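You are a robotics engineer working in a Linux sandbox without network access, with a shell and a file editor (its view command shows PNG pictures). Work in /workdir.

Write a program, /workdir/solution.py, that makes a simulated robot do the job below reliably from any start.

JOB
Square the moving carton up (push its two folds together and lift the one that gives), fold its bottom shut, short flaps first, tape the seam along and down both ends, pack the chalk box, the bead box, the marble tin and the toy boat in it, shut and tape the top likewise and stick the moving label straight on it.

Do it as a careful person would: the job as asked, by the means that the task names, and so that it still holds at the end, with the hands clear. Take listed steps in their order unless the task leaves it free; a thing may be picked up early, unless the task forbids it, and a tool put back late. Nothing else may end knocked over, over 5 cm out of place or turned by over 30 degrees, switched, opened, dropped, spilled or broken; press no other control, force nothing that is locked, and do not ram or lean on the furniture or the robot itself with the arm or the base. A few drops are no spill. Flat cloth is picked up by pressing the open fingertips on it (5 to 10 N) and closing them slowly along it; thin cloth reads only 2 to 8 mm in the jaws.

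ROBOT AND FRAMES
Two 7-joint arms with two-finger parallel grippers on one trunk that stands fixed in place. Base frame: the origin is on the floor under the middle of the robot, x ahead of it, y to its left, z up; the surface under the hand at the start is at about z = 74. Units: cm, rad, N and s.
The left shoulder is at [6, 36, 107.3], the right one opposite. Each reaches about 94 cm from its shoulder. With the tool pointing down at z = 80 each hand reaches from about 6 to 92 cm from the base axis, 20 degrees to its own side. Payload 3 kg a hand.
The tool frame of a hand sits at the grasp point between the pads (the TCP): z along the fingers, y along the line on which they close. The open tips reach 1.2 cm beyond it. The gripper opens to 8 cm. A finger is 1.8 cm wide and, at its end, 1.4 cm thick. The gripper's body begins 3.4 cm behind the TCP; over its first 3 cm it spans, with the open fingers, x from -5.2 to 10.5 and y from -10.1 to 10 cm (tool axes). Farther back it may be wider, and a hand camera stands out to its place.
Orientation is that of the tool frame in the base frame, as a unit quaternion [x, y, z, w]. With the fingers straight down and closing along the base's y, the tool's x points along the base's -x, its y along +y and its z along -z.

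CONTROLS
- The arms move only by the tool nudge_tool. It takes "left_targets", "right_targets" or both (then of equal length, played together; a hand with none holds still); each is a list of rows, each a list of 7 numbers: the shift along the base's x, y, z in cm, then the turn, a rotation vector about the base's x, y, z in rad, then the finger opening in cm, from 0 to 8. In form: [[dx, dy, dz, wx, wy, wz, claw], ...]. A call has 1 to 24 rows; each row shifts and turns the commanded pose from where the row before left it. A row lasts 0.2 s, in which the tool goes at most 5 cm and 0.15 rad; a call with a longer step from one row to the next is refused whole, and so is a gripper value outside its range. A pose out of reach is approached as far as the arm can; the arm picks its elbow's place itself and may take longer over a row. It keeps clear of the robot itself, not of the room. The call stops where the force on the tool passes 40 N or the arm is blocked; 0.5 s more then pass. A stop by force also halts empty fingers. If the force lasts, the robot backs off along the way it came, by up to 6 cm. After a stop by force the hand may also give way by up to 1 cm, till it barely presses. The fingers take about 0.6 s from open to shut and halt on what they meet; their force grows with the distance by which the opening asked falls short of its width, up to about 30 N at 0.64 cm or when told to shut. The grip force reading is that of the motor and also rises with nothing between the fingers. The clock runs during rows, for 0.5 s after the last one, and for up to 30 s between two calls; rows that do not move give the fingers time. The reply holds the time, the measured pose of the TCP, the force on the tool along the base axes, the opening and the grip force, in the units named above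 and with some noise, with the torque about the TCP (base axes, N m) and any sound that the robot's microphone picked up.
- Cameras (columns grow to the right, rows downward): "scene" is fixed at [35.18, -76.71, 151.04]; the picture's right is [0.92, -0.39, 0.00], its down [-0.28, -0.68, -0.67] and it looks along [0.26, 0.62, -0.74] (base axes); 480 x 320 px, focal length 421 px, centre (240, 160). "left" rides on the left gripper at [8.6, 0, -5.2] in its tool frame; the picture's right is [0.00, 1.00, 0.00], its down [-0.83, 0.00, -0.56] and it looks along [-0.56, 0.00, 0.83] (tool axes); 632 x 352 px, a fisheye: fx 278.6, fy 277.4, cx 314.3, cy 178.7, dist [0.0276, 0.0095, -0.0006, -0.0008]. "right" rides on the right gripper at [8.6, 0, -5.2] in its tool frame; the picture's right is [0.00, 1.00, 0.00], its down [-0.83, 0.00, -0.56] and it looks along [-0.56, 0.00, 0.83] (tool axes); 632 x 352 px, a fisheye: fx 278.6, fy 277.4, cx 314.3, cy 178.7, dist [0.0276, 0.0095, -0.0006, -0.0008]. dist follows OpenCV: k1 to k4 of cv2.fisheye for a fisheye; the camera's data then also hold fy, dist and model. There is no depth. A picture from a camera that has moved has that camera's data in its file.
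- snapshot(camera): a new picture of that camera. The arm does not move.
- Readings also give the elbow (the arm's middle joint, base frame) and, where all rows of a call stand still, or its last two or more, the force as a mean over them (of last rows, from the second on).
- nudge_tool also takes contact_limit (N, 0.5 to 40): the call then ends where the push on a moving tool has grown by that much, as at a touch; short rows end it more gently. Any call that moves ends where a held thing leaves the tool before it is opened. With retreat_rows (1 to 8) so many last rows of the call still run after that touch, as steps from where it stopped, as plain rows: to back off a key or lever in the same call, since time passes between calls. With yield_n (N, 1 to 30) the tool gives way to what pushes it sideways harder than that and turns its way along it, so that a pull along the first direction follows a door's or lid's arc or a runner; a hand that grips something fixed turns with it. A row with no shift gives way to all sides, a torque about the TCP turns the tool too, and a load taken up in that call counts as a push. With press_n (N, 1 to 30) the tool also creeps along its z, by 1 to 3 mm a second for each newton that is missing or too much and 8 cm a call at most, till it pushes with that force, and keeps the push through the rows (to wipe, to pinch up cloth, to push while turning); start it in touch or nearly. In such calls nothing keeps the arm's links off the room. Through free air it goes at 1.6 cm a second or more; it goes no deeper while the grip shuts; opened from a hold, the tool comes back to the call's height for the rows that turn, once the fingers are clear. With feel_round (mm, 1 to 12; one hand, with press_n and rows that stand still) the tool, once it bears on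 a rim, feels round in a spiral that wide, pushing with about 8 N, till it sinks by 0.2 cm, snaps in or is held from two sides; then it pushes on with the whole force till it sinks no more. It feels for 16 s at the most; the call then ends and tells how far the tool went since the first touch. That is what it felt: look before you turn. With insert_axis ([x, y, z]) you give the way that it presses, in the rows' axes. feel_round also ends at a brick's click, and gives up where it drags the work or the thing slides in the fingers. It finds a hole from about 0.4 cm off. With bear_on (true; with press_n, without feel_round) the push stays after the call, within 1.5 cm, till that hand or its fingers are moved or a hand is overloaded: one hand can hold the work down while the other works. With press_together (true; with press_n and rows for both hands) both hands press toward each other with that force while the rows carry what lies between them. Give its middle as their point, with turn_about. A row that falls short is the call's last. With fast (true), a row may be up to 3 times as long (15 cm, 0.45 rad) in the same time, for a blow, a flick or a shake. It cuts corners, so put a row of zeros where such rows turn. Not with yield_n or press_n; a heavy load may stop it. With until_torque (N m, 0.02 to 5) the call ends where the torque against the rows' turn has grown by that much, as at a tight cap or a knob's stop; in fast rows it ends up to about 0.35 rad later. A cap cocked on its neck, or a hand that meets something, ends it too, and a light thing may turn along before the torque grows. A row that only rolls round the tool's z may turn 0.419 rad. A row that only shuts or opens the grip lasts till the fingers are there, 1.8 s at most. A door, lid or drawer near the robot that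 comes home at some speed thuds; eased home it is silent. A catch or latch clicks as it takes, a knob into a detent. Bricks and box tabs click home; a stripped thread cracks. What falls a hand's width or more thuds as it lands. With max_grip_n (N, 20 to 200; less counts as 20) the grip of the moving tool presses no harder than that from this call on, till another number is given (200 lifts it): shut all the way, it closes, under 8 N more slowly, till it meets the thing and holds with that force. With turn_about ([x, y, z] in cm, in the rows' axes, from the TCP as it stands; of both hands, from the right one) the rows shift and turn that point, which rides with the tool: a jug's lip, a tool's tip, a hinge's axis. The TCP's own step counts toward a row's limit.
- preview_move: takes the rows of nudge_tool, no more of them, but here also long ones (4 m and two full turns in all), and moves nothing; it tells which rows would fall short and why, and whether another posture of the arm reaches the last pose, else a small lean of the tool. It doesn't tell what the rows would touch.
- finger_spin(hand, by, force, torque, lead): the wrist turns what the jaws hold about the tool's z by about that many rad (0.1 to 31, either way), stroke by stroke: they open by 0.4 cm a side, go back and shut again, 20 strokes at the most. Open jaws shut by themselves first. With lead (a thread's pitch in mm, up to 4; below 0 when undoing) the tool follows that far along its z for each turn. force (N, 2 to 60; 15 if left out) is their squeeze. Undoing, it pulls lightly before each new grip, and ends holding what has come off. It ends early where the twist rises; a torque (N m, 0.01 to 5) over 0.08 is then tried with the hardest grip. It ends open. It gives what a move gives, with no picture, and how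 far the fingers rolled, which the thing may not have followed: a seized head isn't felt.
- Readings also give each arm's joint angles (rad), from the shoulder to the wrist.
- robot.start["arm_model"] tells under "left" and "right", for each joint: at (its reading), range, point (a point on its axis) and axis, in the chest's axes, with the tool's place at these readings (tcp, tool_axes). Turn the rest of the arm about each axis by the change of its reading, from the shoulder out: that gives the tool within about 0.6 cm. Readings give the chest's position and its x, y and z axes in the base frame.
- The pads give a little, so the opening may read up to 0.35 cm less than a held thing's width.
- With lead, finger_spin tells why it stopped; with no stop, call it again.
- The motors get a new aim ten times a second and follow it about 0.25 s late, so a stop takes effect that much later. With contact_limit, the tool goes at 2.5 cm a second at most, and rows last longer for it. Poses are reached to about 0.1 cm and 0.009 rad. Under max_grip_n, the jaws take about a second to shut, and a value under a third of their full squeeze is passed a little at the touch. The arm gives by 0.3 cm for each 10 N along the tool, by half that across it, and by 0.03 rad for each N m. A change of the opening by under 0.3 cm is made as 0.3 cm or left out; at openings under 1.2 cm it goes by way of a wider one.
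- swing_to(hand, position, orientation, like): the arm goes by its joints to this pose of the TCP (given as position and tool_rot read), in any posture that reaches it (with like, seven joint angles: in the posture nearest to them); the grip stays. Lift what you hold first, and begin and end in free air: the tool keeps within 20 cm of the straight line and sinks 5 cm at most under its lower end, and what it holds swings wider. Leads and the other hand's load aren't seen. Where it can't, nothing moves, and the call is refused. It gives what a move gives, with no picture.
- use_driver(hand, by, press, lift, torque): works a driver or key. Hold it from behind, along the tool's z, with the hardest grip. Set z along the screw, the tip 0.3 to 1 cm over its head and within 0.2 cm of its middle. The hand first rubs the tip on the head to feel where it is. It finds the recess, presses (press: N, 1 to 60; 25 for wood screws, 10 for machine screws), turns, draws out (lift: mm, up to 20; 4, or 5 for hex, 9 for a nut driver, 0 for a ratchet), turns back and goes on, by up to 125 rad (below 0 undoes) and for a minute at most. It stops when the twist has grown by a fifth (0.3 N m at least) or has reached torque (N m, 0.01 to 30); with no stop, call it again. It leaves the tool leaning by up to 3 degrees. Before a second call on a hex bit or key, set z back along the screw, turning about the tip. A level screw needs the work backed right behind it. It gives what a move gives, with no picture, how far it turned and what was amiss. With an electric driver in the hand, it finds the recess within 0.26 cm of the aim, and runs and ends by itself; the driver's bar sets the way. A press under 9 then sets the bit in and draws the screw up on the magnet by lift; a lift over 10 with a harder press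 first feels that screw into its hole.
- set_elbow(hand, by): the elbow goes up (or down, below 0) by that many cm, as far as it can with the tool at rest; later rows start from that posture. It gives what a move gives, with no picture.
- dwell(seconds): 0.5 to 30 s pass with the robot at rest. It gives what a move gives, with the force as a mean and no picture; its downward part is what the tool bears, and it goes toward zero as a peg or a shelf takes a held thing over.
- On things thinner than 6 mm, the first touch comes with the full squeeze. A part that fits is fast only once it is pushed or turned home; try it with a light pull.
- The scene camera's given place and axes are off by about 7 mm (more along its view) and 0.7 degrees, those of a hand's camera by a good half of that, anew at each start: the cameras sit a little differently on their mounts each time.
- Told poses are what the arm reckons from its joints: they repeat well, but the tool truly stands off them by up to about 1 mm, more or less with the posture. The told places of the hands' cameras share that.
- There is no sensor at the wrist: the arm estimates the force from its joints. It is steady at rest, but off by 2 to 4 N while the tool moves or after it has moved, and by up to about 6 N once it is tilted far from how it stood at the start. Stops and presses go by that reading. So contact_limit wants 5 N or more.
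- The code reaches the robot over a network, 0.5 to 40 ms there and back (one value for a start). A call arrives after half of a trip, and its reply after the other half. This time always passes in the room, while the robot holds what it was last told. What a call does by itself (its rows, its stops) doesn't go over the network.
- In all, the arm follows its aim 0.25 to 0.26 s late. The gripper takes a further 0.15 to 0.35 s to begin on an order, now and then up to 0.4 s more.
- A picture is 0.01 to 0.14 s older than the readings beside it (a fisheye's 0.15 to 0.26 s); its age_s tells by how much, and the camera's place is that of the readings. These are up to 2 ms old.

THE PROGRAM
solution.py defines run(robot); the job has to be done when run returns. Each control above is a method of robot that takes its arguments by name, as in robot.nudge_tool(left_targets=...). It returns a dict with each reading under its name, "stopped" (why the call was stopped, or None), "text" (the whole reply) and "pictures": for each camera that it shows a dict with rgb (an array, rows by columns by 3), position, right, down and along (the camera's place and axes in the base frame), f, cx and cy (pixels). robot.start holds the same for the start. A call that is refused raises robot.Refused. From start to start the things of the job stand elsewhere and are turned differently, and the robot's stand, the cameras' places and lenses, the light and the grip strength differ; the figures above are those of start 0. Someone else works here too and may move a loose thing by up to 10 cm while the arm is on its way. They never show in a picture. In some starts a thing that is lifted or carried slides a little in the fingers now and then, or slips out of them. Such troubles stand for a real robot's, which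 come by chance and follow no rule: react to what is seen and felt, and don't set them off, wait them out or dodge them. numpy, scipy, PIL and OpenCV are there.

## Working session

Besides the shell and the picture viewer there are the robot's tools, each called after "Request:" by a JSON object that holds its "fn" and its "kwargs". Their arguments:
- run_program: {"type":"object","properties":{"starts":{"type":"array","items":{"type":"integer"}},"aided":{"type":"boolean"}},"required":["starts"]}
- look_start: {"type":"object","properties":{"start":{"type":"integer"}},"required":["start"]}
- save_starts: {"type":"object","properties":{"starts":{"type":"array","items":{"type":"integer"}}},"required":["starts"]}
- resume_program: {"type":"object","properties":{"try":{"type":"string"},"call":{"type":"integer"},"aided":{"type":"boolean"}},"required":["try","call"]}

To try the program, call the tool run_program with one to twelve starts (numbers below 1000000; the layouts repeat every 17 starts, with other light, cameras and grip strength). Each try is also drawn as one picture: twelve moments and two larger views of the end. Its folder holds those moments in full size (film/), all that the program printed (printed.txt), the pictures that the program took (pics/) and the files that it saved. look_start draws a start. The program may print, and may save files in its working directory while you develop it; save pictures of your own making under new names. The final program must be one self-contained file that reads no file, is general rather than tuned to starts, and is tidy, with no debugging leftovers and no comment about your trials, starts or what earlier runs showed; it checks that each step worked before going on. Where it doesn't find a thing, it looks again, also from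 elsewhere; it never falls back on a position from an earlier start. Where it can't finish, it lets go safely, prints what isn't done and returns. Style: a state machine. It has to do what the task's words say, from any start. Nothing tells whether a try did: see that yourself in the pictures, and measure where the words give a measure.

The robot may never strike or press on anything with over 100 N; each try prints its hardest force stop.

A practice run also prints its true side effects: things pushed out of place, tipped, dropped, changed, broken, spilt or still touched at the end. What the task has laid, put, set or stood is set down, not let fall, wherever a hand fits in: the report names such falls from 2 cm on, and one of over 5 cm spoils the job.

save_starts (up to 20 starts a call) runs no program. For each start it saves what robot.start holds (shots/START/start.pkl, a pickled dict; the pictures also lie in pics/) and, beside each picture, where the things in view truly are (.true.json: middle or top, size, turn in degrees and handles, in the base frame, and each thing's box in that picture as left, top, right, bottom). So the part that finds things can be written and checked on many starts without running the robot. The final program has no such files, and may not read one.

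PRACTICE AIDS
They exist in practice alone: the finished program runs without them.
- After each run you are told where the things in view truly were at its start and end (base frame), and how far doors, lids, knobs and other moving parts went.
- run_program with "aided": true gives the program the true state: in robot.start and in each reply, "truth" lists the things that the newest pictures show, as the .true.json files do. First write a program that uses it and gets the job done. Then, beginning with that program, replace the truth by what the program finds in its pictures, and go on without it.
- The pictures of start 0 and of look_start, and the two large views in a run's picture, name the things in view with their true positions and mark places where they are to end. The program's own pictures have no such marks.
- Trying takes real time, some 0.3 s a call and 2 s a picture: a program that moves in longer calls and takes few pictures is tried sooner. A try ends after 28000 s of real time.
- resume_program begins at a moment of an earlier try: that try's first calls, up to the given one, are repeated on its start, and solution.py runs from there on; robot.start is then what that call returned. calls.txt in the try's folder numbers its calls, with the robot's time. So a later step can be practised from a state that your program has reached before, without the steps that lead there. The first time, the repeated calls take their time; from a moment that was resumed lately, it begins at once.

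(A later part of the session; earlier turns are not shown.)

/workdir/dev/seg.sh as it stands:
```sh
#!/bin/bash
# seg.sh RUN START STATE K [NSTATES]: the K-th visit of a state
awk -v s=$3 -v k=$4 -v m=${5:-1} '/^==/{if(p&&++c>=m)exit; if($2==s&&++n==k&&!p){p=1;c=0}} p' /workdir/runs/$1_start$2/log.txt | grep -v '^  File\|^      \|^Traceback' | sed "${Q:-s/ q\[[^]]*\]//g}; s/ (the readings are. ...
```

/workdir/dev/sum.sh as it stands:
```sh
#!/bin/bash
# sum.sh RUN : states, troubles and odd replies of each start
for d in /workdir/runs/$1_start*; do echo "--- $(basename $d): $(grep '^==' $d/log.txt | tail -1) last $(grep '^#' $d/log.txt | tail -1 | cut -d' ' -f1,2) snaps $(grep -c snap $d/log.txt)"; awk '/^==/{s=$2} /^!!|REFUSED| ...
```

```bash
cd /workdir; cat src/a_geom.py src/b_kin.py src/c_arms.py
```

```text
"""Squares up a moving carton, tapes its bottom, packs four toys, tapes its top and labels it.

Lengths are in cm and angles in degrees, joint angles in rad. A pose is a pair (position, rotation matrix).
"""
from collections import Counter, namedtuple
from contextlib import suppress
from functools import partial, reduce

import cv2
import numpy as np
from scipy.optimize import least_squares
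from scipy.sparse import coo_matrix
from scipy.sparse.csgraph import dijkstra
from scipy.spatial import cKDTree
from scipy.spatial.transform import Rotation

LEFT, RIGHT = "left", "right"
HANDS = (LEFT, RIGHT)
SIDE, OTHER = {LEFT: 1, RIGHT: -1}, {LEFT: RIGHT, RIGHT: LEFT}
X, Y, UP = np.eye(3)
TABLE = 74.0
WALL, FLAP, CARD = 10.1, 7.6, 0.35      # the carton is 22 by 15 inside
RIM = {True: 17.7, False: 10.35}        # height of its upper creases, bottom up or not
PINCH = 8.0                             # where a long flap is held, from its middle
BOARD = 1.1
FINGER_ROOM = 3.0


class Trouble(Exception):
    """A step did not work."""


# ---------------------------------------------------------------- geometry

def vec(*values):
    return np.array(values, float)


def unit(v):
    return np.asarray(v, float) / np.linalg.norm(v)


def sin(degrees):
    return np.sin(np.radians(degrees))


def cos(degrees):
    return np.cos(np.radians(degrees))


def steps(first, last, size):
    return np.linspace(first, last, int(abs(last - first) / size) + 2)


def heading(degrees):
    return vec(cos(degrees), sin(degrees), 0)


def bearing(v):
    return np.degrees(np.arctan2(v[1], v[0]))


def wrap(degrees, period=360):
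    return (degrees + period / 2) % period - period / 2


def turn(axis, degrees):
    return Rotation.from_rotvec(unit(axis) * np.radians(degrees)).as_matrix()


def tool(fingers, camera):
    """Orientation of a hand whose fingers point one way and whose camera stands out the other way."""
    z = unit(fingers)
    x = unit(camera - z * np.dot(camera, z))
    return np.column_stack([x, np.cross(z, x), z])


def leaning(camera, degrees=0.0):
    """Fingers down, camera toward a level direction, the wrist leaning toward the camera's side."""
    return tool(-UP * cos(degrees) - camera * sin(degrees), camera)


class Place:
    """A level frame: a along its heading, b to the left of that, z above the table."""

    def __init__(self, x, y, yaw):
        self.x, self.y, self.yaw = float(x), float(y), float(yaw)
        self.values = self.x, self.y, self.yaw
        self.a, self.b = heading(yaw), heading(yaw + 90)

    def __call__(self, a=0.0, b=0.0, z=0.0):
        return vec(self.x, self.y, TABLE + z) + a * self.a + b * self.b

    def local(self, point):
        d = point - self()
        return np.stack([d @ self.a, d @ self.b, d[..., 2]], -1)

    def pose(self, z=0.0):
        return self(0, 0, z), turn(UP, self.yaw)

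    def moved(self, a=0.0, b=0.0, yaw=0.0):
        return Place(*self(a, b)[:2], self.yaw + yaw)

    def near(self, other, distance, angle):
        return np.hypot(self.x - other.x, self.y - other.y) < distance and abs(wrap(self.yaw - other.yaw)) < angle

    def facing(self, yaw, period=180):
        """The same place with the one of its equivalent headings that is nearest to yaw."""
        return Place(self.x, self.y, yaw + wrap(self.yaw - yaw, period))


def compose(outer, inner):
    return outer[0] + outer[1] @ inner[0], outer[1] @ inner[1]


def inverse(pose):
    return -pose[1].T @ pose[0], pose[1].T


def raised(pose, shift):
    return (pose[0] + shift, *pose[1:])


def withdrawn(pose, distance):
    return raised(pose, -distance * pose[1][:, 2])


def leg(first, second):
    """The shift and the rotation vector from one pose to another."""
    return np.r_[second[0] - first[0], Rotation.from_matrix(second[1] @ first[1].T).as_rotvec()]


def advanced(pose, by):
    return pose[0] + by[:3], Rotation.from_rotvec(by[3:6]).as_matrix() @ pose[1]


def pieces(by, step, angle):
    return max(1, int(np.ceil(max(np.linalg.norm(by[:3]) / step, np.linalg.norm(by[3:]) / angle) - 1e-6)))


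def dense(poses, step, angle):
    out = [poses[0][:2]]
    for first, second in zip(poses, poses[1:]):
        by = leg(first, second)
        n = pieces(by, step, angle)
        out += [advanced(first, by * i / n) for i in range(1, n + 1)]
    return out


# ---------------------------------------------------------------- arm kinematics (the left arm mirrors the right)

JOINT_LOW = vec(-2.86, -1.73, -2.86, 0.1, -2.86, -0.58, -3.65)
JOINT_HIGH = vec(2.86, 1.73, 2.86, 3.04, 2.86, 3.12, 2.08)
SHOULDER = vec(6, -36, 107.3)
UPPER_ARM, FOREARM, WRIST = vec(8.25, 0, 31.6), vec(-8.25, 0, 38.4), vec(-8.8, 0, 20.7)
MIRROR = {LEFT: vec(1, -1, 1), RIGHT: vec(1, 1, 1)}
HAND_POINTS = np.array([[0, 0, 1.2], [0, 10, -3.4], [0, -10, -3.4], [11, 0, -5], [0, 0, -14]])


def mirrored(hand, pose):
    m = MIRROR[hand]
    return pose[0] * m, pose[1] * np.outer(m, m)


def about_z(q):
    c, s, o = np.cos(q), np.sin(q), np.zeros_like(q)
    return np.moveaxis(np.array([[c, -s, o], [s, c, o], [o, o, o + 1]]), (0, 1), (-2, -1))


def about_y(q):
    c, s, o = np.cos(q), np.sin(q), np.zeros_like(q)
    return np.moveaxis(np.array([[c, o, s], [o, o + 1, o], [-s, o, c]]), (0, 1), (-2, -1))


def forward(q):
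    """Tool position and orientation, elbow, wrist and link orientations of the right arm."""
    links = [about_z(q[..., 0])]
    for i, about in enumerate((about_y, about_z, about_y, about_z, about_y, about_z), 1):
        links.append(links[-1] @ about(q[..., i]))
    elbow = SHOULDER + links[2] @ UPPER_ARM
    wrist = elbow + links[3] @ FOREARM
    return wrist + links[5] @ WRIST, links[6], elbow, wrist, links


def postures(hand, pose, samples=160):
    """The postures that reach a pose with the second joint positive, over the range of the last joint."""
    p, axes = mirrored(hand, pose)
    q7 = np.linspace(JOINT_LOW[6], JOINT_HIGH[6], samples)
    link6 = axes @ about_z(-q7)
    wrist = p - SHOULDER - link6 @ WRIST
    upper, fore = np.linalg.norm(UPPER_ARM), np.linalg.norm(FOREARM)
    found = []
    with np.errstate(invalid="ignore", divide="ignore"):
        q4 = 0.467 + np.arccos(((wrist ** 2).sum(1) - upper ** 2 - fore ** 2) / (2 * upper * fore))
        in4, in6 = about_y(-q4) @ UPPER_ARM + FOREARM, np.einsum("nji,nj->ni", link6, wrist)
        roll = np.arcsin(-in6[:, 1] / in4[:, 0])
        for q5 in (roll, (2 * np.pi - roll) % (2 * np.pi) - np.pi):
            q6 = np.arctan2(in4[:, 0] * np.cos(q5), in4[:, 2]) - np.arctan2(in6[:, 0], in6[:, 2])
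            q6 = (q6 + 2) % (2 * np.pi) - 2
            m = link6 @ about_y(-q6) @ about_z(-q5) @ about_y(-q4)
            found.append(np.stack([np.arctan2(m[:, 1, 2], m[:, 0, 2]), np.arccos(m[:, 2, 2]),
                                   np.arctan2(m[:, 2, 1], -m[:, 2, 0]), q4, q5, q6, q7], 1))
        q = np.concatenate(found)
        return q[((q > JOINT_LOW) & (q < JOINT_HIGH)).all(1)]


def ease(q):
    """How far a posture is from the joints' ends, the table, the other arm's base and an upright upper arm."""
    _, _, elbow, wrist, _ = forward(q)
    other_base = np.linalg.norm(wrist[..., :2] - vec(6, 36), axis=-1)
    return np.minimum.reduce([np.minimum(q - JOINT_LOW, JOINT_HIGH - q).min(-1), (elbow[..., 2] - 96) / 30,
                              (wrist[..., 2] - 83) / 20, (other_base - 18) / 20, (-14 - elbow[..., 1]) / 30,
                              q[..., 1] - 0.1])


def follow(hand, q, poses):
    """The least ease on the way, and the last posture, of arms that follow poses with the least joint motion."""
    worst = ease(q)
    for pose in dense(poses, 3, 0.12):
        p, axes = mirrored(hand, pose)
        for last in (False, False, True):
            tcp, now, elbow, wrist, links = forward(q)
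            error = np.c_[(p - tcp) / 30, Rotation.from_matrix(axes @ now.transpose(0, 2, 1)).as_rotvec()]
            if last:
                worst = np.minimum(worst, ease(q) - 20 * np.linalg.norm(error, axis=1))
                break
            axis = np.stack([link[..., 1 if i % 2 else 2] for i, link in enumerate(links)], 1)
            origin = np.stack([elbow * 0 + SHOULDER] * 3 + [elbow, wrist, wrist, tcp], 1)
            jt = np.concatenate([np.cross(axis, tcp[:, None] - origin) / 30, axis], 2)
            q = q + (jt @ np.linalg.solve(jt.transpose(0, 2, 1) @ jt + 1e-4 * np.eye(6), error[..., None]))[..., 0]
    return worst, q


def best_ease(hand, poses):
    choices = postures(hand, poses[0], 60)
    return follow(hand, choices, poses)[0].max() if len(choices) else -np.inf


def body_points(hand, q, load=None):
    tcp, axes, elbow, wrist, _ = forward(q)
    points = (HAND_POINTS if load is None else np.r_[HAND_POINTS, load]) * MIRROR[hand]
    points = tcp[..., None, :] + np.einsum("...ij,nj->...ni", axes, points)
    return np.concatenate([points, np.stack([elbow, (elbow + wrist) / 2, wrist], -2)], -2) * MIRROR[hand]


def stops(first, last):
    """Postures on the straight way between two, so close that the tool neither swings wide nor sags between them."""
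    tcp = forward(np.linspace(first, last, 11))[0]
    wide = np.linalg.norm(tcp - np.linspace(tcp[0], tcp[-1], 11), axis=1).max()
    if wide < 14 and tcp[:, 2].min() > min(tcp[0, 2], tcp[-1, 2]) - 3 and np.abs(last - first).max() < 2.5:
        return [last]
    return stops(first, (first + last) / 2) + stops((first + last) / 2, last)


def joint_path(hand, poses, link=0.3):
    """One posture for each of closely spaced poses, where the elbow and wrist may shift freely on the way."""
    found = [postures(hand, pose, 240) for pose in poses]
    if not all(len(q) for q in found):
        return None
    stage = np.concatenate([np.full(len(q), i) for i, q in enumerate(found)])
    q = np.concatenate(found)
    room = ease(q)
    pairs = cKDTree(np.c_[q, stage * link * 0.6]).query_pairs(link * 1.2, output_type="ndarray")
    pairs = pairs[(np.abs(np.diff(stage[pairs], axis=1))[:, 0] <= 1) & (room[pairs].min(1) > 0.03)]
    cost = (np.linalg.norm(q[pairs[:, 0]] - q[pairs[:, 1]], axis=1) + 0.02) * (1 + (0.3 / room[pairs].min(1)) ** 2)
    total, before, _ = dijkstra(coo_matrix((cost, pairs.T), (len(q),) * 2), False, np.flatnonzero(stage == 0),
                                return_predecessors=True, min_only=True)
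    ends = np.flatnonzero(stage == len(poses) - 1)
    node = ends[np.argmin(total[ends])]
    if not np.isfinite(total[node]):
        return None
    path = {}
    while node >= 0:
        path[stage[node]] = q[node]
        node = before[node]
    return [path[i] for i in range(len(poses))]


# ---------------------------------------------------------------- moving the arms

class Arms:
    """Keeps the commanded poses and the newest readings, and turns lists of poses into rows."""

    def __init__(self, robot):
        self.robot = robot
        self.readings = dict(robot.start)
        self.load = self.lost = None        # the hand that carries something, and where something last slipped out
        self.aim = {hand: self.pose(hand) for hand in HANDS}
        self.claw = {hand: float(np.clip(self.opening(hand), 0, 8)) for hand in HANDS}

    def call(self, name, **arguments):
        reply = getattr(self.robot, name)(**arguments)
        self.readings.update(reply)
        if "left the tool" in str(reply.get("stopped")):
            self.aim = {hand: self.pose(hand) for hand in HANDS}
            self.load, self.lost = None, self.load and self.aim[self.load][0]
            raise Trouble("what was held has slipped out")
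        return reply

    def pose(self, hand):
        return (np.array(self.readings[hand + "_position"], float),
                Rotation.from_quat(self.readings[hand + "_tool_rot"]).as_matrix())

    def force(self, hand):
        return np.array(self.readings[hand + "_force"], float)

    def opening(self, hand):
        return float(self.readings[hand + "_opening"])

    def joints(self, hand):
        return np.array(self.readings[hand + "_joint angles"], float)

    def rows(self, ways, step, angle):
        """Rows for ways, each a list of (position, orientation[, opening]); their n-th poses are reached together."""
        out = {hand: [] for hand in ways}
        at = {hand: (*self.aim[hand], self.claw[hand]) for hand in ways}
        for i in range(max(map(len, ways.values()))):
            goal = {hand: (*way[i], at[hand][2])[:3] if i < len(way) else at[hand] for hand, way in ways.items()}
            legs = {hand: leg(at[hand], goal[hand]) for hand in ways}
            n = max(pieces(by, step, angle) for by in legs.values())
            for hand, by in legs.items():
                out[hand] += [[*map(float, by / n), float(goal[hand][2])]] * n
            at = goal
        return out

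    def move(self, ways, step=4.8, angle=0.145, hold=0, strict=True, **options):
        """Plays the ways. Returns whether they ran to their end; if strict, anything else is trouble."""
        rows = self.rows(ways, step, angle)
        rows = {hand: r + [[0.0] * 6 + r[-1][6:]] * hold for hand, r in rows.items()}
        for first in range(0, len(next(iter(rows.values()))), 24):
            part = {hand: r[first:first + 24] for hand, r in rows.items()}
            reply = self.call("nudge_tool", **{hand + "_targets": r for hand, r in part.items()}, **options)
            short = bool(reply["stopped"]) or "out of reach" in reply["text"]
            for hand, r in part.items():
                self.claw[hand] = r[-1][6]
                self.aim[hand] = self.pose(hand) if short else reduce(advanced, r, self.aim[hand])
            if short:
                if strict:
                    raise Trouble("a move ended early (%s)" % (reply["stopped"] or "out of reach"))
                return False
        return True

    def grip(self, openings, **options):
        return self.move({hand: [(*self.aim[hand], c)] for hand, c in openings.items()}, **options)

    def swing(self, hand, pose, like):
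        """Goes to a pose by the joints. Returns False if the arm finds no way there."""
        try:
            reply = self.call("swing_to", hand=hand, position=list(map(float, pose[0])), like=list(map(float, like)),
                              orientation=list(map(float, Rotation.from_matrix(pose[1]).as_quat())))
        except self.robot.Refused:
            return False
        self.aim[hand] = self.pose(hand)
        if reply["stopped"]:
            raise Trouble("the %s arm was stopped on its way" % hand)
        return True

    def route(self, hand, goal, floor, load=None):
        """Swings to a posture, by way of another one where that keeps the arm over the floor and off the other."""
        other = body_points(OTHER[hand], self.joints(OTHER[hand]))

        def cost(now, vias, wary):
            share = np.linspace(0, 1, 12)[:, None, None]
            points = body_points(hand, np.concatenate([now + share * (vias - now), vias + share * (goal - vias)]), load)
            apart = np.linalg.norm(points[..., None, :] - other, axis=-1).min(-1)
            room = np.stack([points[..., 2] - floor, apart - 16 - wary,
                             np.hypot(points[..., 0], points[..., 1]) - 22 - 2 * wary], -1)
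            lack = np.maximum(0, np.minimum(0, np.minimum(room[0], room[-1])) - room).max((0, 2, 3))
            travel = np.linalg.norm(np.diff(points[:, :, 0], axis=0), axis=-1).sum(0)
            return 4 * lack + np.linalg.norm(vias - now, axis=1) + np.linalg.norm(goal - vias, axis=1) + 0.03 * travel

        for attempt in range(6):
            now, dice = self.joints(hand), np.random.default_rng(attempt)
            via = middle = (now + goal) / 2
            for spread in (1.5, 0.8, 0.4):
                vias = via + dice.normal(size=(400, 7)) * np.linspace(0.1 * attempt, spread, 400)[:, None]
                vias = np.clip(vias, JOINT_LOW + 0.1, JOINT_HIGH - 0.1)
                via = vias[np.argmin(cost(now, vias, attempt))]
            direct = not attempt and np.ptp(cost(now, np.array([via, middle]), 0)) < 0.7
            way = stops(now, goal) if direct else stops(now, via) + stops(via, goal)
            if all(self.swing(hand, mirrored(hand, forward(q)[:2]), q) for q in way):
                return
            eased = np.clip(self.joints(hand), JOINT_LOW + 0.3, JOINT_HIGH - 0.3)
            self.move({hand: [(self.aim[hand][0] + UP, mirrored(hand, forward(eased)[:2])[1])]}, strict=False)
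        raise Trouble("the %s arm finds no way" % hand)

    def reaches(self, hand, poses):
        """Whether the joints let the arm follow some poses from here when it picks its elbow's place itself."""
        poses = [self.aim[hand], *(poses[round(i)] for i in np.linspace(0, len(poses) - 1, min(len(poses), 24)))]
        rows = [[*map(float, leg(first, second)), self.claw[hand]] for first, second in zip(poses, poses[1:])]
        try:
            text = self.call("preview_move", **{hand + "_targets": rows})["text"]
        except self.robot.Refused:
            return True
        return "at its end" not in text and "stretched" not in text

    def openings(self, hand, poses):
        """A few unlike postures from which to follow some poses, the best first. None stands for a plain move."""
        now, choices = self.joints(hand), postures(hand, poses[0])
        if not len(choices):
            raise Trouble("a place is out of the %s arm's reach" % hand)
        room, found = follow(hand, choices, poses)[0], []
        if follow(hand, now[None], [self.aim[hand], *poses])[0][0] >= min(0.15, room.max() - 0.05):
            found = [None] * self.reaches(hand, poses)
        score = np.minimum(room, 0.4) - 0.03 * np.abs(choices - now).sum(1)
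        for i in np.argsort(-score):
            if room[i] > min(0.05, room.max() - 0.1) and all(q is None or np.linalg.norm(q - choices[i]) > 0.9 for q in found):
                found.append(choices[i])
        return found[:3]

    def enter(self, plans, floor=98.0, load=None):
        """Takes each hand through free air to the first of its poses, in a posture that can follow the others."""
        def plainly(hands):
            if self.move({hand: plans[hand][:1] for hand in hands}, strict=False):
                return True
            if self.readings["stopped"]:
                raise Trouble("something is in the way of the arms")
            return False

        def parted(poses):
            room = max(0, 40 - np.linalg.norm(poses[LEFT][0] - poses[RIGHT][0])) / 2
            return {hand: raised(poses[hand], room * vec(0, SIDE[hand], 0.2)) for hand in HANDS}

        goals = {hand: self.openings(hand, poses) for hand, poses in plans.items()}
        if all(found[0] is None for found in goals.values()) and plainly(plans):
            return
        firsts = {hand: poses[:1] for hand, poses in plans.items()}
        if len(plans) > 1 and not self.load:
            self.move({hand: [pose] for hand, pose in parted(self.aim).items()}, strict=False)
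            plans = {hand: [pose, *plans[hand]] for hand, pose in parted({h: plans[h][0] for h in HANDS}).items()}
        for hand, poses in plans.items():
            for goal in self.openings(hand, poses):
                if goal is not None:
                    self.route(hand, goal, floor, load)
                if plainly([hand]) and (goal is None or len(poses) == 1 or self.reaches(hand, poses[1:])):
                    break
            if np.linalg.norm(self.pose(hand)[0] - poses[0][0]) > 1:
                raise Trouble("the %s arm does not get to its place" % hand)
        self.move(firsts)

    def glide(self, hand, poses, last):
        """Swings through poses while the posture changes evenly into the one given for the last of them."""
        first = self.joints(hand)
        for i, pose in enumerate(poses, 1):
            choices = postures(hand, pose, 400)
            apart = np.linalg.norm(choices - first - (last - first) * i / len(poses), axis=1)
            if not self.swing(hand, pose, choices[np.argmin(apart)]):
                self.move({hand: [pose]}, step=2, angle=0.08)

    def feel(self, hand, direction, force, most, free=None):
        """Goes on in short steps till the hand presses with a force, or something gives. Returns how far it went.

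        The list free holds, and gathers, readings of the force without a touch.
        """
        free, gone, push = free or [self.force(hand)], 0.0, 0.0
        while gone < most:
            before, push = push, (np.median(free, 0) - self.force(hand)) @ direction
            if push > force or 0.75 * force < push < before + 0.3:
                break
            if push < force / 2:
                free.append(self.force(hand))
            self.move({hand: [raised(self.aim[hand], 0.25 * direction)]}, hold=2, strict=False)
            gone += 0.25
        return gone

    def picture(self, camera):
        return self.call("snapshot", camera=camera)["pictures"][camera]
```

```bash
cd /workdir; W=200 bash dev/seg.sh 076 224 check_flat 0 1 | head -20; grep -n "A \|fit\|==" runs/076_start224/log.txt | cut -c1-200 | head -70; cat dev/lib.py; cat dev/reach.py
```

```text
1:== survey 0 0s
10:   fit [64.4 5.4 85.1] 0.93 [61.4 42.0 0.1] 0.90 [63.1 -29.3 -2.0] 0.74
18:   fit [64.5 5.7 84.9] 0.79 [61.5 42.2 0.5] 0.92 [63.1 -29.1 -1.8] 0.73
19:   fit [64.7 5.6 84.8] 0.93 [61.9 42.0 0.1] 0.92 [63.3 -29.0 -2.3] 0.77
20:   A bw=178 lw=2 ([65.5, 13.1, 74.2], -96.0, 0) [61.1, 13.5, 81.8]
21:== place_flat 24 28s
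31:== check_flat 36 45s
37:   fit [51.0 26.7 -90.0 2.2] 0.93
38:   fit [51.0 26.8 -90.0 2.4] 0.94
39:   fit [50.7 26.6 -90.1 31.0] 0.47
40:   fit [62.1 44.4 -2.1] 0.84
41:   A bw=178 lw=2 ([51.2, 15.7, 74.2], -90.0, 0) [46.7, 15.8, 81.8]
42:== open_up 46 52s
59:== check_flat 65 91s
66:   fit [53.8 19.6 -89.5 0.9] 0.27
67:   fit [53.8 19.5 -89.6 42.6] 0.77
68:   fit [53.8 19.5 -89.7 43.0] 0.77
69:   fit [62.2 44.6 -1.9] 0.45
70:   fit [61.3 43.7 1.5] 0.48
71:   fit [62.3 44.7 -2.2] 0.45
72:   A bw=137 lw=43 rw=43 False [49.5, 8.4, 81.8]
73:== stand_up 76 99s
84:   fit [53.3 19.7 -89.3 41.4] 0.90
85:   A bw=137 lw=43 rw=43 ([53.9, 8.4, 74.2], -90.0, 0) [49.5, 8.4, 81.8]
91:== square 93 123s
97:   fit [57.9 4.2 132.2 51.8 0.0 2.0 -0.4 7.5] 0.89
98:   fit [58.0 4.2 132.1 52.0 -0.3 2.1 -0.3 7.4] 0.88
99:   A bw=127 lw=53 rw=53 ([50.4, 3.3, 86.6], -48.0, 90) [56.1, 8.5, 91.1]
106:== check_open 106 147s
108:   fit [58.1 3.9 132.5 88.9 -19.6 -3.4 -20.0 -2.9] 0.88
109:   fit [58.1 3.9 132.5 88.9 -19.5 -3.4 -20.0 -2.1] 0.88
110:   A bbf=-20 bw=90 fbf=-20 lw=90 rw=90 ([52.4, -1.2, 86.6], -48.0, 90) [58.1, 3.9, 91.1]
111:== fold_short 111 148s
115:   fit [58.1 3.9 133.1 89.7 -18.9 -3.4 -18.9 -2.1] 0.97
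116:   A bbf=-20 bw=90 fbf=-20 lw=90 rw=90 ([52.4, -1.2, 86.6], -48.0, 90) [58.1, 3.9, 91.1]
120:== check_open 120 160s
122:   fit [58.1 3.7 133.1 87.3 -23.4 57.8 -23.4 57.8] 0.94
123:   fit [58.1 3.7 133.1 87.3 -23.4 57.8 -23.6 57.7] 0.94
124:   A bbf=-24 bw=92 fbf=-24 lbf=56 lw=88 rbf=56 rw=88 ([52.3, -1.3, 86.6], -47.0, 90) [58.0, 4.0, 91.1]
125:== fold_long 125 161s
129:   fit [58.0 3.9 132.4 87.4 -24.3 57.8 -23.7 57.7] 0.89
130:   A bbf=-24 bw=92 fbf=-24 lbf=56 lw=88 rbf=56 rw=88 ([52.3, -1.3, 86.6], -47.0, 90) [58.0, 4.0, 91.1]
137:== hold_shut 137 182s
144:   fit [58.1 4.2 134.3 87.4 88.7 85.0 87.8 85.8] 0.95
145:   fit [58.1 4.2 134.3 87.4 88.7 85.4 87.7 85.4] 0.95
146:   A bbf=88 btf=2 bw=93 fbf=89 ftf=2 lbf=90 lw=87 rbf=90 ([52.4, -1.1, 86.6], -46.0, 90) [57.9, 4.3, 91.1]
147:== take_gun 146 193s
149:   fit [58.4 -22.0 -2.6] 0.91
150:   fit [50.7 -21.7 177.6] 0.64
151:   fit [58.4 -22.0 -2.3] 0.82
155:   fit [58.6 -22.1 -2.0] 0.87
156:   fit [50.9 -21.8 177.8] 0.83
157:   fit [58.6 -22.1 -2.1] 0.77
163:   fit [58.8 -22.0 -2.5] 0.54
164:   A bbf=88 bw=93 fbf=89 lbf=90 lw=87 rbf=90 ([52.4, -1.1, 86.6], -46.0, 90) [57.9, 4.2, 91.1]
170:   fit [0.3 -0.1 -0.3] 0.72
171:   fit [0.2 -0.1 -0.1] 0.67
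172:   fit [0.2 -0.0 0.2] 0.67
174:== aim_gun 161 209s
177:   fit [0.2 0.1 0.2] 0.51
178:   fit [0.2 0.0 -0.1] 0.51
179:   fit [0.2 0.1 0.6] 0.51
182:== tape 165 216s
222:== return_gun 204 277s
224:   fit [0.2 -0.0 0.9] 0.66
225:   fit [0.2 -0.1 0.5] 0.66
226:   fit [0.2 0.0 1.3] 0.66
234:   fit [58.4 -22.0 -2.3] 0.89
235:   fit [50.7 -21.7 177.9] 0.65
236:   fit [58.4 -22.0 -2.3] 0.82
import glob,sys,os,pickle,json
exec(''.join(open(f).read() for f in sorted(glob.glob('/workdir/src/[a-y]_*.py'))))
np.set_printoptions(precision=1, suppress=True, linewidth=220)
def best(hand,poses):
    q=postures(hand,poses[0])
    if not len(q): return -9,None,None
    r,e=follow(hand,q,poses); i=np.argmax(r); return r[i],q[i],e[i]
def rd(f): return pickle.load(open(f,'rb'))
def cams(): return {h:Camera() for h in HANDS}
def view(f,C):
    d=rd(f); n=os.path.basename(f)[:-4]; h=LEFT if (n[-1]=='l' or n[0]=='l') else RIGHT; st=d['state']
    at=lambda h:(np.array(st[h+'_position']),Rotation.from_quat(st[h+'_tool_rot']).as_matrix(),st[h+'_opening']); v=View(C[h],d['pic'],at(h),at(OTHER[h])); v.truth={t['name']:t for t in d['truth'] or []}; v.state=st; v.file=f; v.hand=h; v.raw=d['pic']['rgb']
    return v
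def draw(v,fits,k=1):
    im=(v.raw*(.55+.45*v.free[...,None])).astype(np.uint8); im=cv2.resize(im,None,fx=k,fy=k,interpolation=cv2.INTER_CUBIC)
    for f in fits:
        for vv,index,shares,pix,nor,w in f.pairs:
            if vv is v:
                m=v.project(on_slabs(f.shape(*f.values),index,shares)); ok=(np.linalg.norm(m-pix,axis=1)<2.1)&(w>.25)
                for p,o in zip(m,ok): cv2.circle(im,tuple(int((x+.5)*k*16-8) for x in p),12,(0,255,0) if o else (255,0,0),-1,cv2.LINE_AA,4)
    return im
def layout(s):
    """all that is known of a layout at its start"""
    T={}
    fs=[f for k in range(s%17,400,17) for f in glob.glob('/workdir/shots/%d/pics/*.true.json'%k)]
    for f in fs:
        for t in json.load(open(f))['things']: T[t['name']]=t
    for k in range(s%17,400,17):
        for f in glob.glob('/workdir/runs/*_start%d/[lr][12].pkl'%k)+glob.glob('/workdir/runs/*_start%d/00?_survey*.pkl'%k):
            try:
                for t in rd(f)['truth'] or []: T.setdefault(t['name'],t)
            except Exception: pass
    return T
def show(ims,cols=2,scale=1):
    ims=[cv2.resize(i,None,fx=scale,fy=scale,interpolation=cv2.INTER_AREA if scale<1 else cv2.INTER_CUBIC) for i in ims]
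    H=max(i.shape[0] for i in ims); W=max(i.shape[1] for i in ims); out=np.zeros((-(-len(ims)//cols)*H,cols*W,3),np.uint8)
    for k,i in enumerate(ims): out[k//cols*H:k//cols*H+i.shape[0],k%cols*W:k%cols*W+i.shape[1]]=i if i.ndim==3 else i[...,None]
    cv2.imwrite('/workdir/tmp/m.png',out[...,::-1])
def start_of(f): return int(f.split('_start')[1].split('/')[0])
def runviews(d,pat='*'):
    """views of a run with the cameras as calibrated there"""
    d=glob.glob('/workdir/runs/%s*'%d)[0]; ck=rd(sorted(glob.glob(d+'/ck_*.pkl'))[-1]); C=cams()
    for h in HANDS: C[h].__dict__.update(ck['cams'][h])
    return [view(f,C) for f in sorted(glob.glob(d+'/[0-9]*_%s.pkl'%pat))]
def ortho(v,P,z,ar,br,res=20):
    A,B=np.meshgrid(np.arange(ar[0],ar[1],1/res),np.arange(br[1],br[0],-1/res))
    im=v.sample(v.raw,v.project(P(0,0,z)+A[...,None]*P.a+B[...,None]*P.b)).copy(); ov=im.copy()
    for a in range(int(np.ceil(ar[0])),int(ar[1])+1):
        x=int((a-ar[0])*res); cv2.line(ov,(x,0),(x,9999),(0,255,255),1)
        if a%2==0: cv2.putText(im,str(a),(x+1,10),0,.35,(0,0,255),1); cv2.putText(ov,str(a),(x+1,10),0,.35,(0,0,255),1)
    for b in range(int(np.ceil(br[0])),int(br[1])+1):
        y=int((br[1]-b)*res); cv2.line(ov,(0,y),(9999,y),(0,255,255),1)
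        if b%2==0: cv2.putText(im,str(b),(1,y-1),0,.35,(0,0,255),1); cv2.putText(ov,str(b),(1,y-1),0,.35,(0,0,255),1)
    return cv2.addWeighted(im,.8,ov,.2,0)
def job(run,state,k=0):
    ck=rd(sorted(glob.glob('runs/%s/ck_*_%s.pkl'%(run,state)))[k]); un=lambda v:Place(*v[1:]) if isinstance(v,tuple) and len(v)==4 and isinstance(v[0],str) else {k:un(x) for k,x in v.items()} if isinstance(v,dict) else v
    j=Job.__new__(Job); j.__dict__.update(un(ck['job'])); j.boards=un(ck['eyes'])['boards']; j.ck=ck; return j
num=lambda f:int(os.path.basename(f).split('_')[0 if os.path.basename(f)[0].isdigit() else 1])
def visits(run,state):
    """(job after the state, views taken in it) for each visit of a state"""
    d='/workdir/runs/'+run; cks=sorted(glob.glob(d+'/ck_*.pkl'),key=lambda f:(num(f),os.path.getmtime(f))); C=cams()
    for h in HANDS: C[h].__dict__.update(rd(cks[-1])['cams'][h])
    un=lambda v:Place(*v[1:]) if isinstance(v,tuple) and len(v)==4 and isinstance(v[0],str) else {k:un(x) for k,x in v.items()} if isinstance(v,dict) else v
    for a,b in zip(cks,cks[1:]+[None]):
        if a.endswith('_%s.pkl'%state):
            ck=rd(b or a); j=Job.__new__(Job); j.__dict__.update(un(ck['job'])); j.boards=un(ck['eyes'])['boards']; j.ck=ck
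            j.before=un(rd(a)['job'])
            yield j,[view(f,C) for f in sorted(glob.glob(d+'/[0-9]*_%s_?.pkl'%state),key=num) if num(a)<num(f)<=(num(b) if b else 1e9)]
exec(open('/workdir/dev/lib.py').read())
class MockArms:
    """records the poses asked for"""
    def __init__(s): s.aim={h:(vec(55,20*SIDE[h],108),leaning(-X)) for h in HANDS}; s.claw={h:8 for h in HANDS}; s.load=s.lost=None; s.seen=[]; s.n=0
    def move(s,ways,*a,**k):
        s.n+=1
        for h,w in ways.items():
            for p in w: s.seen.append((h,p,s.n,k.get('strict',True))); s.aim[h]=p[:2]; s.claw[h]=p[2] if len(p)>2 else s.claw[h]
        return True
    def enter(s,plans,*a): s.move({h:p[:1] for h,p in plans.items()})
    def grip(s,o,**k): s.claw.update(o)
    def pose(s,h): return s.aim[h]
    def opening(s,h): return s.wide
    def force(s,h): s.f=getattr(s,'f',0)+1; return 0*X if s.f<3 else SIDE[h]*20*Y
    def joints(s,h): return np.zeros(7)
    def glide(s,h,p,l): s.move({h:p})
    def feel(s,*a): return 1.2
    def route(s,*a): pass
class MockEyes:
    def __init__(s,j): s.j=j
    def box(s,h,b,g,*a,**k): return Place(*g[0][:3]),g[0][3],np.array(g[0][4:],float)
    def confirm(s,*a): pass
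    def gun_in_hand(s): return inverse(GUN_GRIP)
    def label_in_hand(s): return inverse(LABEL_GRIP)
    def packed(s,*a): return False
def stretch(h,pose):
    """cm that the wrist could still go outward, over the postures within the joints' limits"""
    q=postures(h,pose,80)
    q=q[(np.minimum(q-JOINT_LOW,JOINT_HIGH-q).min(1)>.05)] if len(q) else q
    if len(q): return 71.93-np.linalg.norm(forward(q)[3]-SHOULDER,axis=1).min()
    p,axes=mirrored(h,pose[:2]); w=p-SHOULDER-(axes@about_z(-np.linspace(JOINT_LOW[6],JOINT_HIGH[6],80)))@WRIST
    d=71.93-np.linalg.norm(w,axis=1).min()
    return d if d<0 else -0.01
def margins(work,off=(0,0,0),only=None):
    out={}
    for name,up,flaps,kw in (('square',1,(0,0,0,0),dict(shear=50)),('fold_short',1,(-22,0,-22,0),{}),('fold_long',1,(-24,57,-24,57),{}),('hold_shut',1,SHUT,{}),('tape',1,SHUT,{}),('turn_over',1,SHUT,{}),('put_back',1,(-24,57,-24,57),{}),
        ('spread',0,(0,0,0,0),{}),('spread2',0,(-65,0,-65,0),{}),*(('pack_toy%d'%i,0,(-65,)*4,dict(toys=[t])) for i,t in enumerate(TOYS)),('check_toy',0,(-65,)*4,{}),('fold_short0',0,(-65,)*4,{}),('fold_long0',0,(-65,57,-65,57),{}),('hold_shut0',0,SHUT,{}),('tape0',0,SHUT,{}),('stick_label',0,SHUT,{}),('press_label',0,SHUT,{})):
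        if only and name not in only: continue
        j=Job.__new__(Job); j.arms=MockArms(); j.arms.wide=.3; j.eyes=MockEyes(j); j.visits=Counter(); j.todo=[]; j.toys=list(TOYS); j.work=work; j.box=Place(*(np.array(work.values)+off)); j.bottom_up=bool(up); j.shear=90; j.flaps=np.array(flaps,float); j.__dict__.update(kw)
        j.held=inverse(LABEL_GRIP if 'label' in name else GUN_GRIP); j.seam_postures=lambda:(0,0)
        if name.startswith('hold'): j.arms.aim[RIGHT]=folding(*j.crease(0,-6.5),94,5.6,28)[:2]
        try: getattr(j,name.rstrip('0123'))()
        except Trouble as t: print(name,t)
        r=min((stretch(h,p),h[0],n) for h,p,n,strict in j.arms.seen if strict or name in('square',)); out[name]=r
    return out
def works():
    W={}
    for f in sorted(glob.glob('/workdir/runs/06*/ck_*_stand_up.pkl')):
        ck=rd(f); b={k:Place(*v[1:]) for k,v in ck['eyes']['boards'].items()}; e=Eyes.__new__(Eyes); e.boards=b; W[start_of(f)%17]=(Place(*ck['job']['work'][1:]),e)
    return dict(sorted(W.items()))
if __name__=='__main__':
    for k,(w,e) in works().items():
        m=margins(w); print(k,np.array(w.values),'front %.0f lane %.0f %.0f'%(e.front(),*e.lane()),*['%s:%.1f%s%d'%(n,*r) for n,r in m.items() if r[0]<3])
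```

```bash
cd /workdir; bash dev/sum.sh 076 | cut -c1-220; cat dev/mk.py; cat src/z_dev.py
```

```text
--- 076_start205: == check_label 531 723s last #534 725s snaps 2
  press_label: #520 preview left hand would fall short: row 3 (row 3: the arm would meet the other arm; short by 0.6 cm and 0.0 rad; no clear posture reaches the last pose from here; it does
  check_label: #533 preview right hand would fall short: row 1 (row 1: the arm would meet the other arm; short by 0.6 cm and 0.0 rad; no clear posture reaches the last pose from here; it doe
--- 076_start222: == check_label 521 672s last #524 674s snaps 2
  pack_toy: #285 369s L[64.6 -10.1 77.4] F[-0.5 0.1 1.5] o5.3 stopped in row 14 (left hand): the force on the tool changed by as much as was asked; the commanded pose now lies on the row's l
  pack_toy: #335 423s L[65.8 -16.4 79.8] F[-0.4 1.3 1.7] o5.3 stopped in row 13 (left hand): the force on the tool changed by as much as was asked; the commanded pose now lies on the row's l
  press_label: #510 preview left hand would fall short: row 3 (row 3: the arm would meet the other arm; short by 0.7 cm and 0.0 rad; no clear posture reaches the last pose from here; it does
  check_label: #523 preview right hand would fall short: row 1 (row 1: the arm would meet the other arm; short by 0.7 cm and 0.0 rad; no clear posture reaches the last pose from here; it doe
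--- 076_start224: == give_up 249 310s last #250 312s snaps 1
  turn_over: !! In turn_over: a place is out of the right arm's reach
  turn_over: !! In turn_over: a place is out of the right arm's reach
  turn_over: !! In turn_over: a place is out of the right arm's reach
  turn_over: !! In turn_over: a place is out of the right arm's reach
  turn_over: !! In turn_over: a place is out of the right arm's reach
  give_up: !! Not done: packing the chalk box, packing the bead box, packing the marble tin, packing the toy boat, shutting and taping the top, sticking the label on
--- 076_start232: == give_up 93 104s last #94 105s snaps 0
  place_flat: #28 preview left hand would fall short: row 3, 4, 5 (row 3: the arm is stretched; short by 40.5 cm and 0.0 rad; no clear posture reaches the last pose from here)
  place_flat: #33 preview right hand would fall short: row 3, 4, 5 (row 3: the arm would meet the other arm; short by 100.0 cm and 0.0 rad; no clear posture reaches the last pose from here)
  place_flat: #37 50s L[66.1 39.6 76.2] F[-2.6 4.0 7.7] o2.0 R[65.8 16.5 76.4] F[-0.5 0.6 7.2] o2.0 right hand out of reach: row 19 (row 19: joint 7 at its end; short by 1.2 cm and 0.0 rad)
  place_flat: !! In place_flat: a move ended early (out of reach)
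  place_flat: #38 54s L[66.0 39.5 102.4] F[0.4 -0.6 -2.2] o2.0 R[65.6 16.2 100.2] F[-0.6 1.0 0.5] o2.0 right hand out of reach: row 14 (row 14: joint 7 at its end; short by 2.0 cm and 0.0 ra
  check_flat: REFUSED swing_to it found no way there; nothing moved
  check_flat: REFUSED swing_to it found no way there; nothing moved
  check_flat: REFUSED swing_to it found no way there; nothing moved
  check_flat: REFUSED swing_to it found no way there; nothing moved
  check_flat: REFUSED swing_to it found no way there; nothing moved
--- 076_start233: == check_label 533 698s last #536 700s snaps 2
  pack_toy: #345 446s L[60.5 -14.2 79.7] F[0.3 -2.3 1.5] o5.2 stopped in row 14 (left hand): the force on the tool changed by as much as was asked; the commanded pose now lies on the row's l
  press_label: #522 preview left hand would fall short: row 3 (row 3: the arm would meet the other arm; short by 0.7 cm and 0.0 rad; no clear posture reaches the last pose from here; it does
  check_label: #535 preview right hand would fall short: row 1 (row 1: the arm would meet the other arm; short by 0.7 cm and 0.0 rad; no clear posture reaches the last pose from here; it doe
--- 076_start247: == check_label 543 717s last #551 724s snaps 2
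  take_gun: REFUSED swing_to what was held has slipped out
  take_gun: !! In take_gun: what was held has slipped out
  pack_toy: #356 465s L[59.6 -16.4 79.8] F[0.6 1.1 -1.8] o5.2 stopped in row 14 (left hand): the force on the tool changed by as much as was asked; the commanded pose now lies on the row's l
  pack_toy: #381 493s L[57.9 -10.2 79.3] F[0.1 1.2 -0.9] o3.9 stopped in row 14 (left hand): the force on the tool changed by as much as was asked; the commanded pose now lies on the row's l
  press_label: #532 preview left hand would fall short: row 3 (row 3: the arm would meet the other arm; short by 0.9 cm and 0.0 rad; no clear posture reaches the last pose from here; it does
  check_label: #544 preview right hand would fall short: row 1 (row 1: the arm would meet the other arm; short by 0.7 cm and 0.0 rad; no clear posture reaches the last pose from here; it doe
--- 076_start277: == check_label 541 716s last #544 719s snaps 2
  press_label: #530 preview left hand would fall short: row 3 (row 3: the arm would meet the other arm; short by 1.4 cm and 0.0 rad; no clear posture reaches the last pose from here; it does
  check_label: #543 preview right hand would fall short: row 1 (row 1: the arm would meet the other arm; short by 1.5 cm and 0.0 rad; no clear posture reaches the last pose from here; it doe
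--- 076_start278: == check_label 544 725s last #547 727s snaps 2
  pack_toy: #358 473s L[60.1 -13.5 79.7] F[0.2 1.5 0.1] o5.2 stopped in row 14 (left hand): the force on the tool changed by as much as was asked; the commanded pose now lies on the row's li
  press_label: #533 preview left hand would fall short: row 3 (row 3: the arm would meet the other arm; short by 0.9 cm and 0.0 rad; no clear posture reaches the last pose from here; it does
  check_label: #546 preview right hand would fall short: row 1 (row 1: the arm would meet the other arm; short by 1.0 cm and 0.0 rad; no clear posture reaches the last pose from here; it doe
--- 076_start282: == check_label 551 732s last #554 734s snaps 2
  pack_toy: #362 474s L[61.0 -6.3 79.7] F[-1.0 0.1 2.4] o5.3 stopped in row 13 (left hand): the force on the tool changed by as much as was asked; the commanded pose now lies on the row's li
  press_label: #540 preview left hand would fall short: row 3 (row 3: the arm would meet the other arm; short by 0.5 cm and 0.0 rad; no clear posture reaches the last pose from here; it does
  check_label: #553 preview right hand would fall short: row 1 (row 1: the arm would meet the other arm; short by 0.7 cm and 0.0 rad; no clear posture reaches the last pose from here; it doe
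--- 076_start289: == check_label 538 704s last #546 711s snaps 2
  press_label: #527 preview left hand would fall short: row 3 (row 3: the arm would meet the other arm; short by 1.0 cm and 0.0 rad; no clear posture reaches the last pose from here; it does
  check_label: #539 preview right hand would fall short: row 1 (row 1: the arm would meet the other arm; short by 0.9 cm and 0.0 rad; no clear posture reaches the last pose from here; it doe
--- 076_start299: == check_label 590 787s last #593 789s snaps 2
  take_gun: REFUSED swing_to what was held has slipped out
  take_gun: !! In take_gun: what was held has slipped out
  aim_gun: !! In aim_gun: the right arm cannot follow the seam
  pack_toy: #375 489s L[54.7 3.9 79.4] F[-1.9 -0.6 -1.4] o4.9 stopped in row 14 (left hand): the force on the tool changed by as much as was asked; the commanded pose now lies on the row's l
  press_label: #579 preview left hand would fall short: row 3 (row 3: the arm would meet the other arm; short by 0.3 cm and 0.0 rad; no clear posture reaches the last pose from here; it does
  check_label: #592 preview right hand would fall short: row 1 (row 1: the arm would meet the other arm; short by 0.7 cm and 0.0 rad; no clear posture reaches the last pose from here; it doe
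--- 076_start95: == check_label 551 739s last #554 742s snaps 2
  turn_over: #219 preview left hand would fall short: row 2, 3, 4 (row 2: joint 6 at its end; short by 1.6 cm and 0.0 rad; another posture of the arm reaches the last pose)
  pack_toy: #363 482s L[60.8 -6.4 79.7] F[1.3 -1.3 1.1] o5.3 stopped in row 14 (left hand): the force on the tool changed by as much as was asked; the commanded pose now lies on the row's li
  press_label: #540 preview left hand would fall short: row 3 (row 3: the arm would meet the other arm; short by 0.7 cm and 0.0 rad; no clear posture reaches the last pose from here; it does
  check_label: #553 preview right hand would fall short: row 1 (row 1: the arm would meet the other arm; short by 1.0 cm and 0.0 rad; no clear posture reaches the last pose from here; it doe
#!/usr/bin/env python3
# mk.py [stop=STATE] [from=RUN:STATE[:k]] [extra files]
import sys,glob,base64,os,py_compile
os.chdir('/workdir'); o=dict(a.split('=') for a in sys.argv[1:] if '=' in a); extra=[a for a in sys.argv[1:] if '=' not in a]
ck=''
if 'from' in o:
    r,st,*k=o['from'].split(':'); d=glob.glob('runs/%s*'%r)[0]; f=sorted(glob.glob(d+'/ck_*_%s.pkl'%st),key=lambda f:int(os.path.basename(f).split('_')[1]))[int(k[0]) if k else -1]
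    ck=base64.b64encode(open(f,'rb').read()).decode(); print('resume',os.path.basename(d),int(os.path.basename(f).split('_')[1]))
src=''.join(open(f).read() for f in sorted(glob.glob('src/[a-y]_*.py'))+['src/z_dev.py']+extra+['dev/main.py'])
open('solution.py','w').write(src+'\nSTOP=%r\nCHECK=%r\n'%(o.get('stop'),ck)); py_compile.compile('solution.py',doraise=True)
# ---- dev only
import pickle, json, time, traceback
np.set_printoptions(precision=1, suppress=True, linewidth=220)
_log=open('log.txt','w')
def log(*a): _log.write(' '.join(str(x) for x in a)+'\n'); _log.flush()
TRUTH={}; NCALL=[0]; QUIET=[False]
def _f(v): return '['+' '.join('%.1f'%x for x in v)+']'
_call=Arms.call
def _logged(self,name,**kw):
    try: rep=_call(self,name,**kw)
    except Exception as e: log('REFUSED',name,e); raise
    NCALL[0]+=1
    if name=='snapshot':
        for t in rep.get('truth') or []: TRUTH[t['name']]=dict(t,n=NCALL[0])
        return rep
    if name=='preview_move':
        if 'short' in rep['text']: log('#%d preview'%NCALL[0],rep['text'][:220])
        return rep
    hs=[h for h in HANDS if h+'_targets' in kw or kw.get('hand')==h]
    ex=[l for l in rep['text'].split('\n') if not l.startswith(('t:','left_','right_','chest','left joints','right joints','stops so far'))]
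    if not QUIET[0] or ex and not ex[0].startswith('heard'):
        log('#%d %.0fs%s'%(NCALL[0],rep['t'],' sw' if name=='swing_to' else ''),*['%s%s F%s o%.1f q%s'%(h[0].upper(),_f(self.pose(h)[0]),_f(self.force(h)),self.opening(h),'['+' '.join('%.2f'%x for x in self.joints(h))+']') for h in hs],' | '.join(ex)[:200])
    return rep
Arms.call=_logged
import sys
def _pic(self,cam,_o=Arms.picture):
    pic=_o(self,cam); tr=self.readings.get('truth'); name='%03d_%s_%s'%(NCALL[0],STATE[0],cam[0])
    pickle.dump({'pic':pic,'truth':tr,'state':{k:v for k,v in self.readings.items() if k.startswith(('left','right','t'))and k!='truth'}},open(name+'.pkl','wb')); cv2.imwrite(name+'.png',pic['rgb'][:,:,::-1]); return pic
Arms.picture=_pic; STATE=['']
def tell(*keys):
    for n,t in TRUTH.items():
        if any(k in n for k in keys) and t['n']>=NCALL[0]-1: log('   T',n,{k:v for k,v in t.items() if k in('centre','top','yaw','tilt','now','handles')})
def angles():
    c=TRUTH.get('moving carton'); i=TRUTH.get('moving carton inside'); new=lambda t:t and t['n']>=NCALL[0]-1
    log('   A',' '.join('%s=%.0f'%(''.join(w[0] for w in n.split()[2:]),t['now']) for n,t in sorted(TRUTH.items()) if 'now' in t and new(t) and abs(t['now'])>1.5), new(c) and (c['centre'],c['yaw'],c['tilt']), new(i) and i['top'])
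def _settle(fits,*a,_o=settle,**k):
    r=_o(fits,*a,**k); log('   fit',*['%s %.2f'%(_f(f.values),f.agreement) for f in fits]); return r
settle=_settle
def _wrapeyes(name):
    o=getattr(Eyes,name)
    def w(self,*a,**k):
        try: return o(self,*a,**k)
        finally: angles()
    setattr(Eyes,name,w)
for _n in ('calibrate','lying','box','confirm'): _wrapeyes(_n)
def _gih(self,_o=Eyes.gun_in_hand):
    r=_o(self); t=TRUTH.get('red tape gun')
    if t and t['n']>=NCALL[0]-1:
        g=compose(self.arms.pose(RIGHT),r); log('   gun err centre',_f(g[0]+g[1]@vec(5,1.67,0)-t['centre']),'handle',_f(g[0]+g[1]@vec(-4.4,0,0)-t['handles'][0]))
    return r
Eyes.gun_in_hand=_gih
def _gun(self,*a,_o=Eyes.gun):
    r=_o(self,*a); log('   gun centre',_f(r(5,1.67)),'%.1f'%r.yaw); tell('gun'); return r
Eyes.gun=_gun
def _toy(self,toy,*a,_o=Eyes.toy):
    r=_o(self,toy,*a); log('   toy',r and _f(r.values)); tell(toy.name); return r
Eyes.toy=_toy
def _pack(self,_o=Job.pack_toy):
    try: return _o(self)
    finally: tell('chalk','bead','tin','boat'); angles()
Job.pack_toy=_pack
def _look(self,*a,_o=Eyes.look):
    r=_o(self,*a)
    if 'label' in STATE[0]: tell('moving label')
    return r
Eyes.look=_look

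def print(*a,_p=print): _p(*a); log('!!',*a)

def _conf(self,what,*a,_o=Eyes.confirm):
    log('   confirm',what,_f(a[3]))
    try: return _o(self,what,*a)
    finally:
        if 'carton' not in what: tell(what)
Eyes.confirm=_conf

def _conft(self,toy,*a,_o=Eyes.confirm_toy):
    try: return _o(self,toy,*a)
    finally: tell(toy.name)
Eyes.confirm_toy=_conft
```

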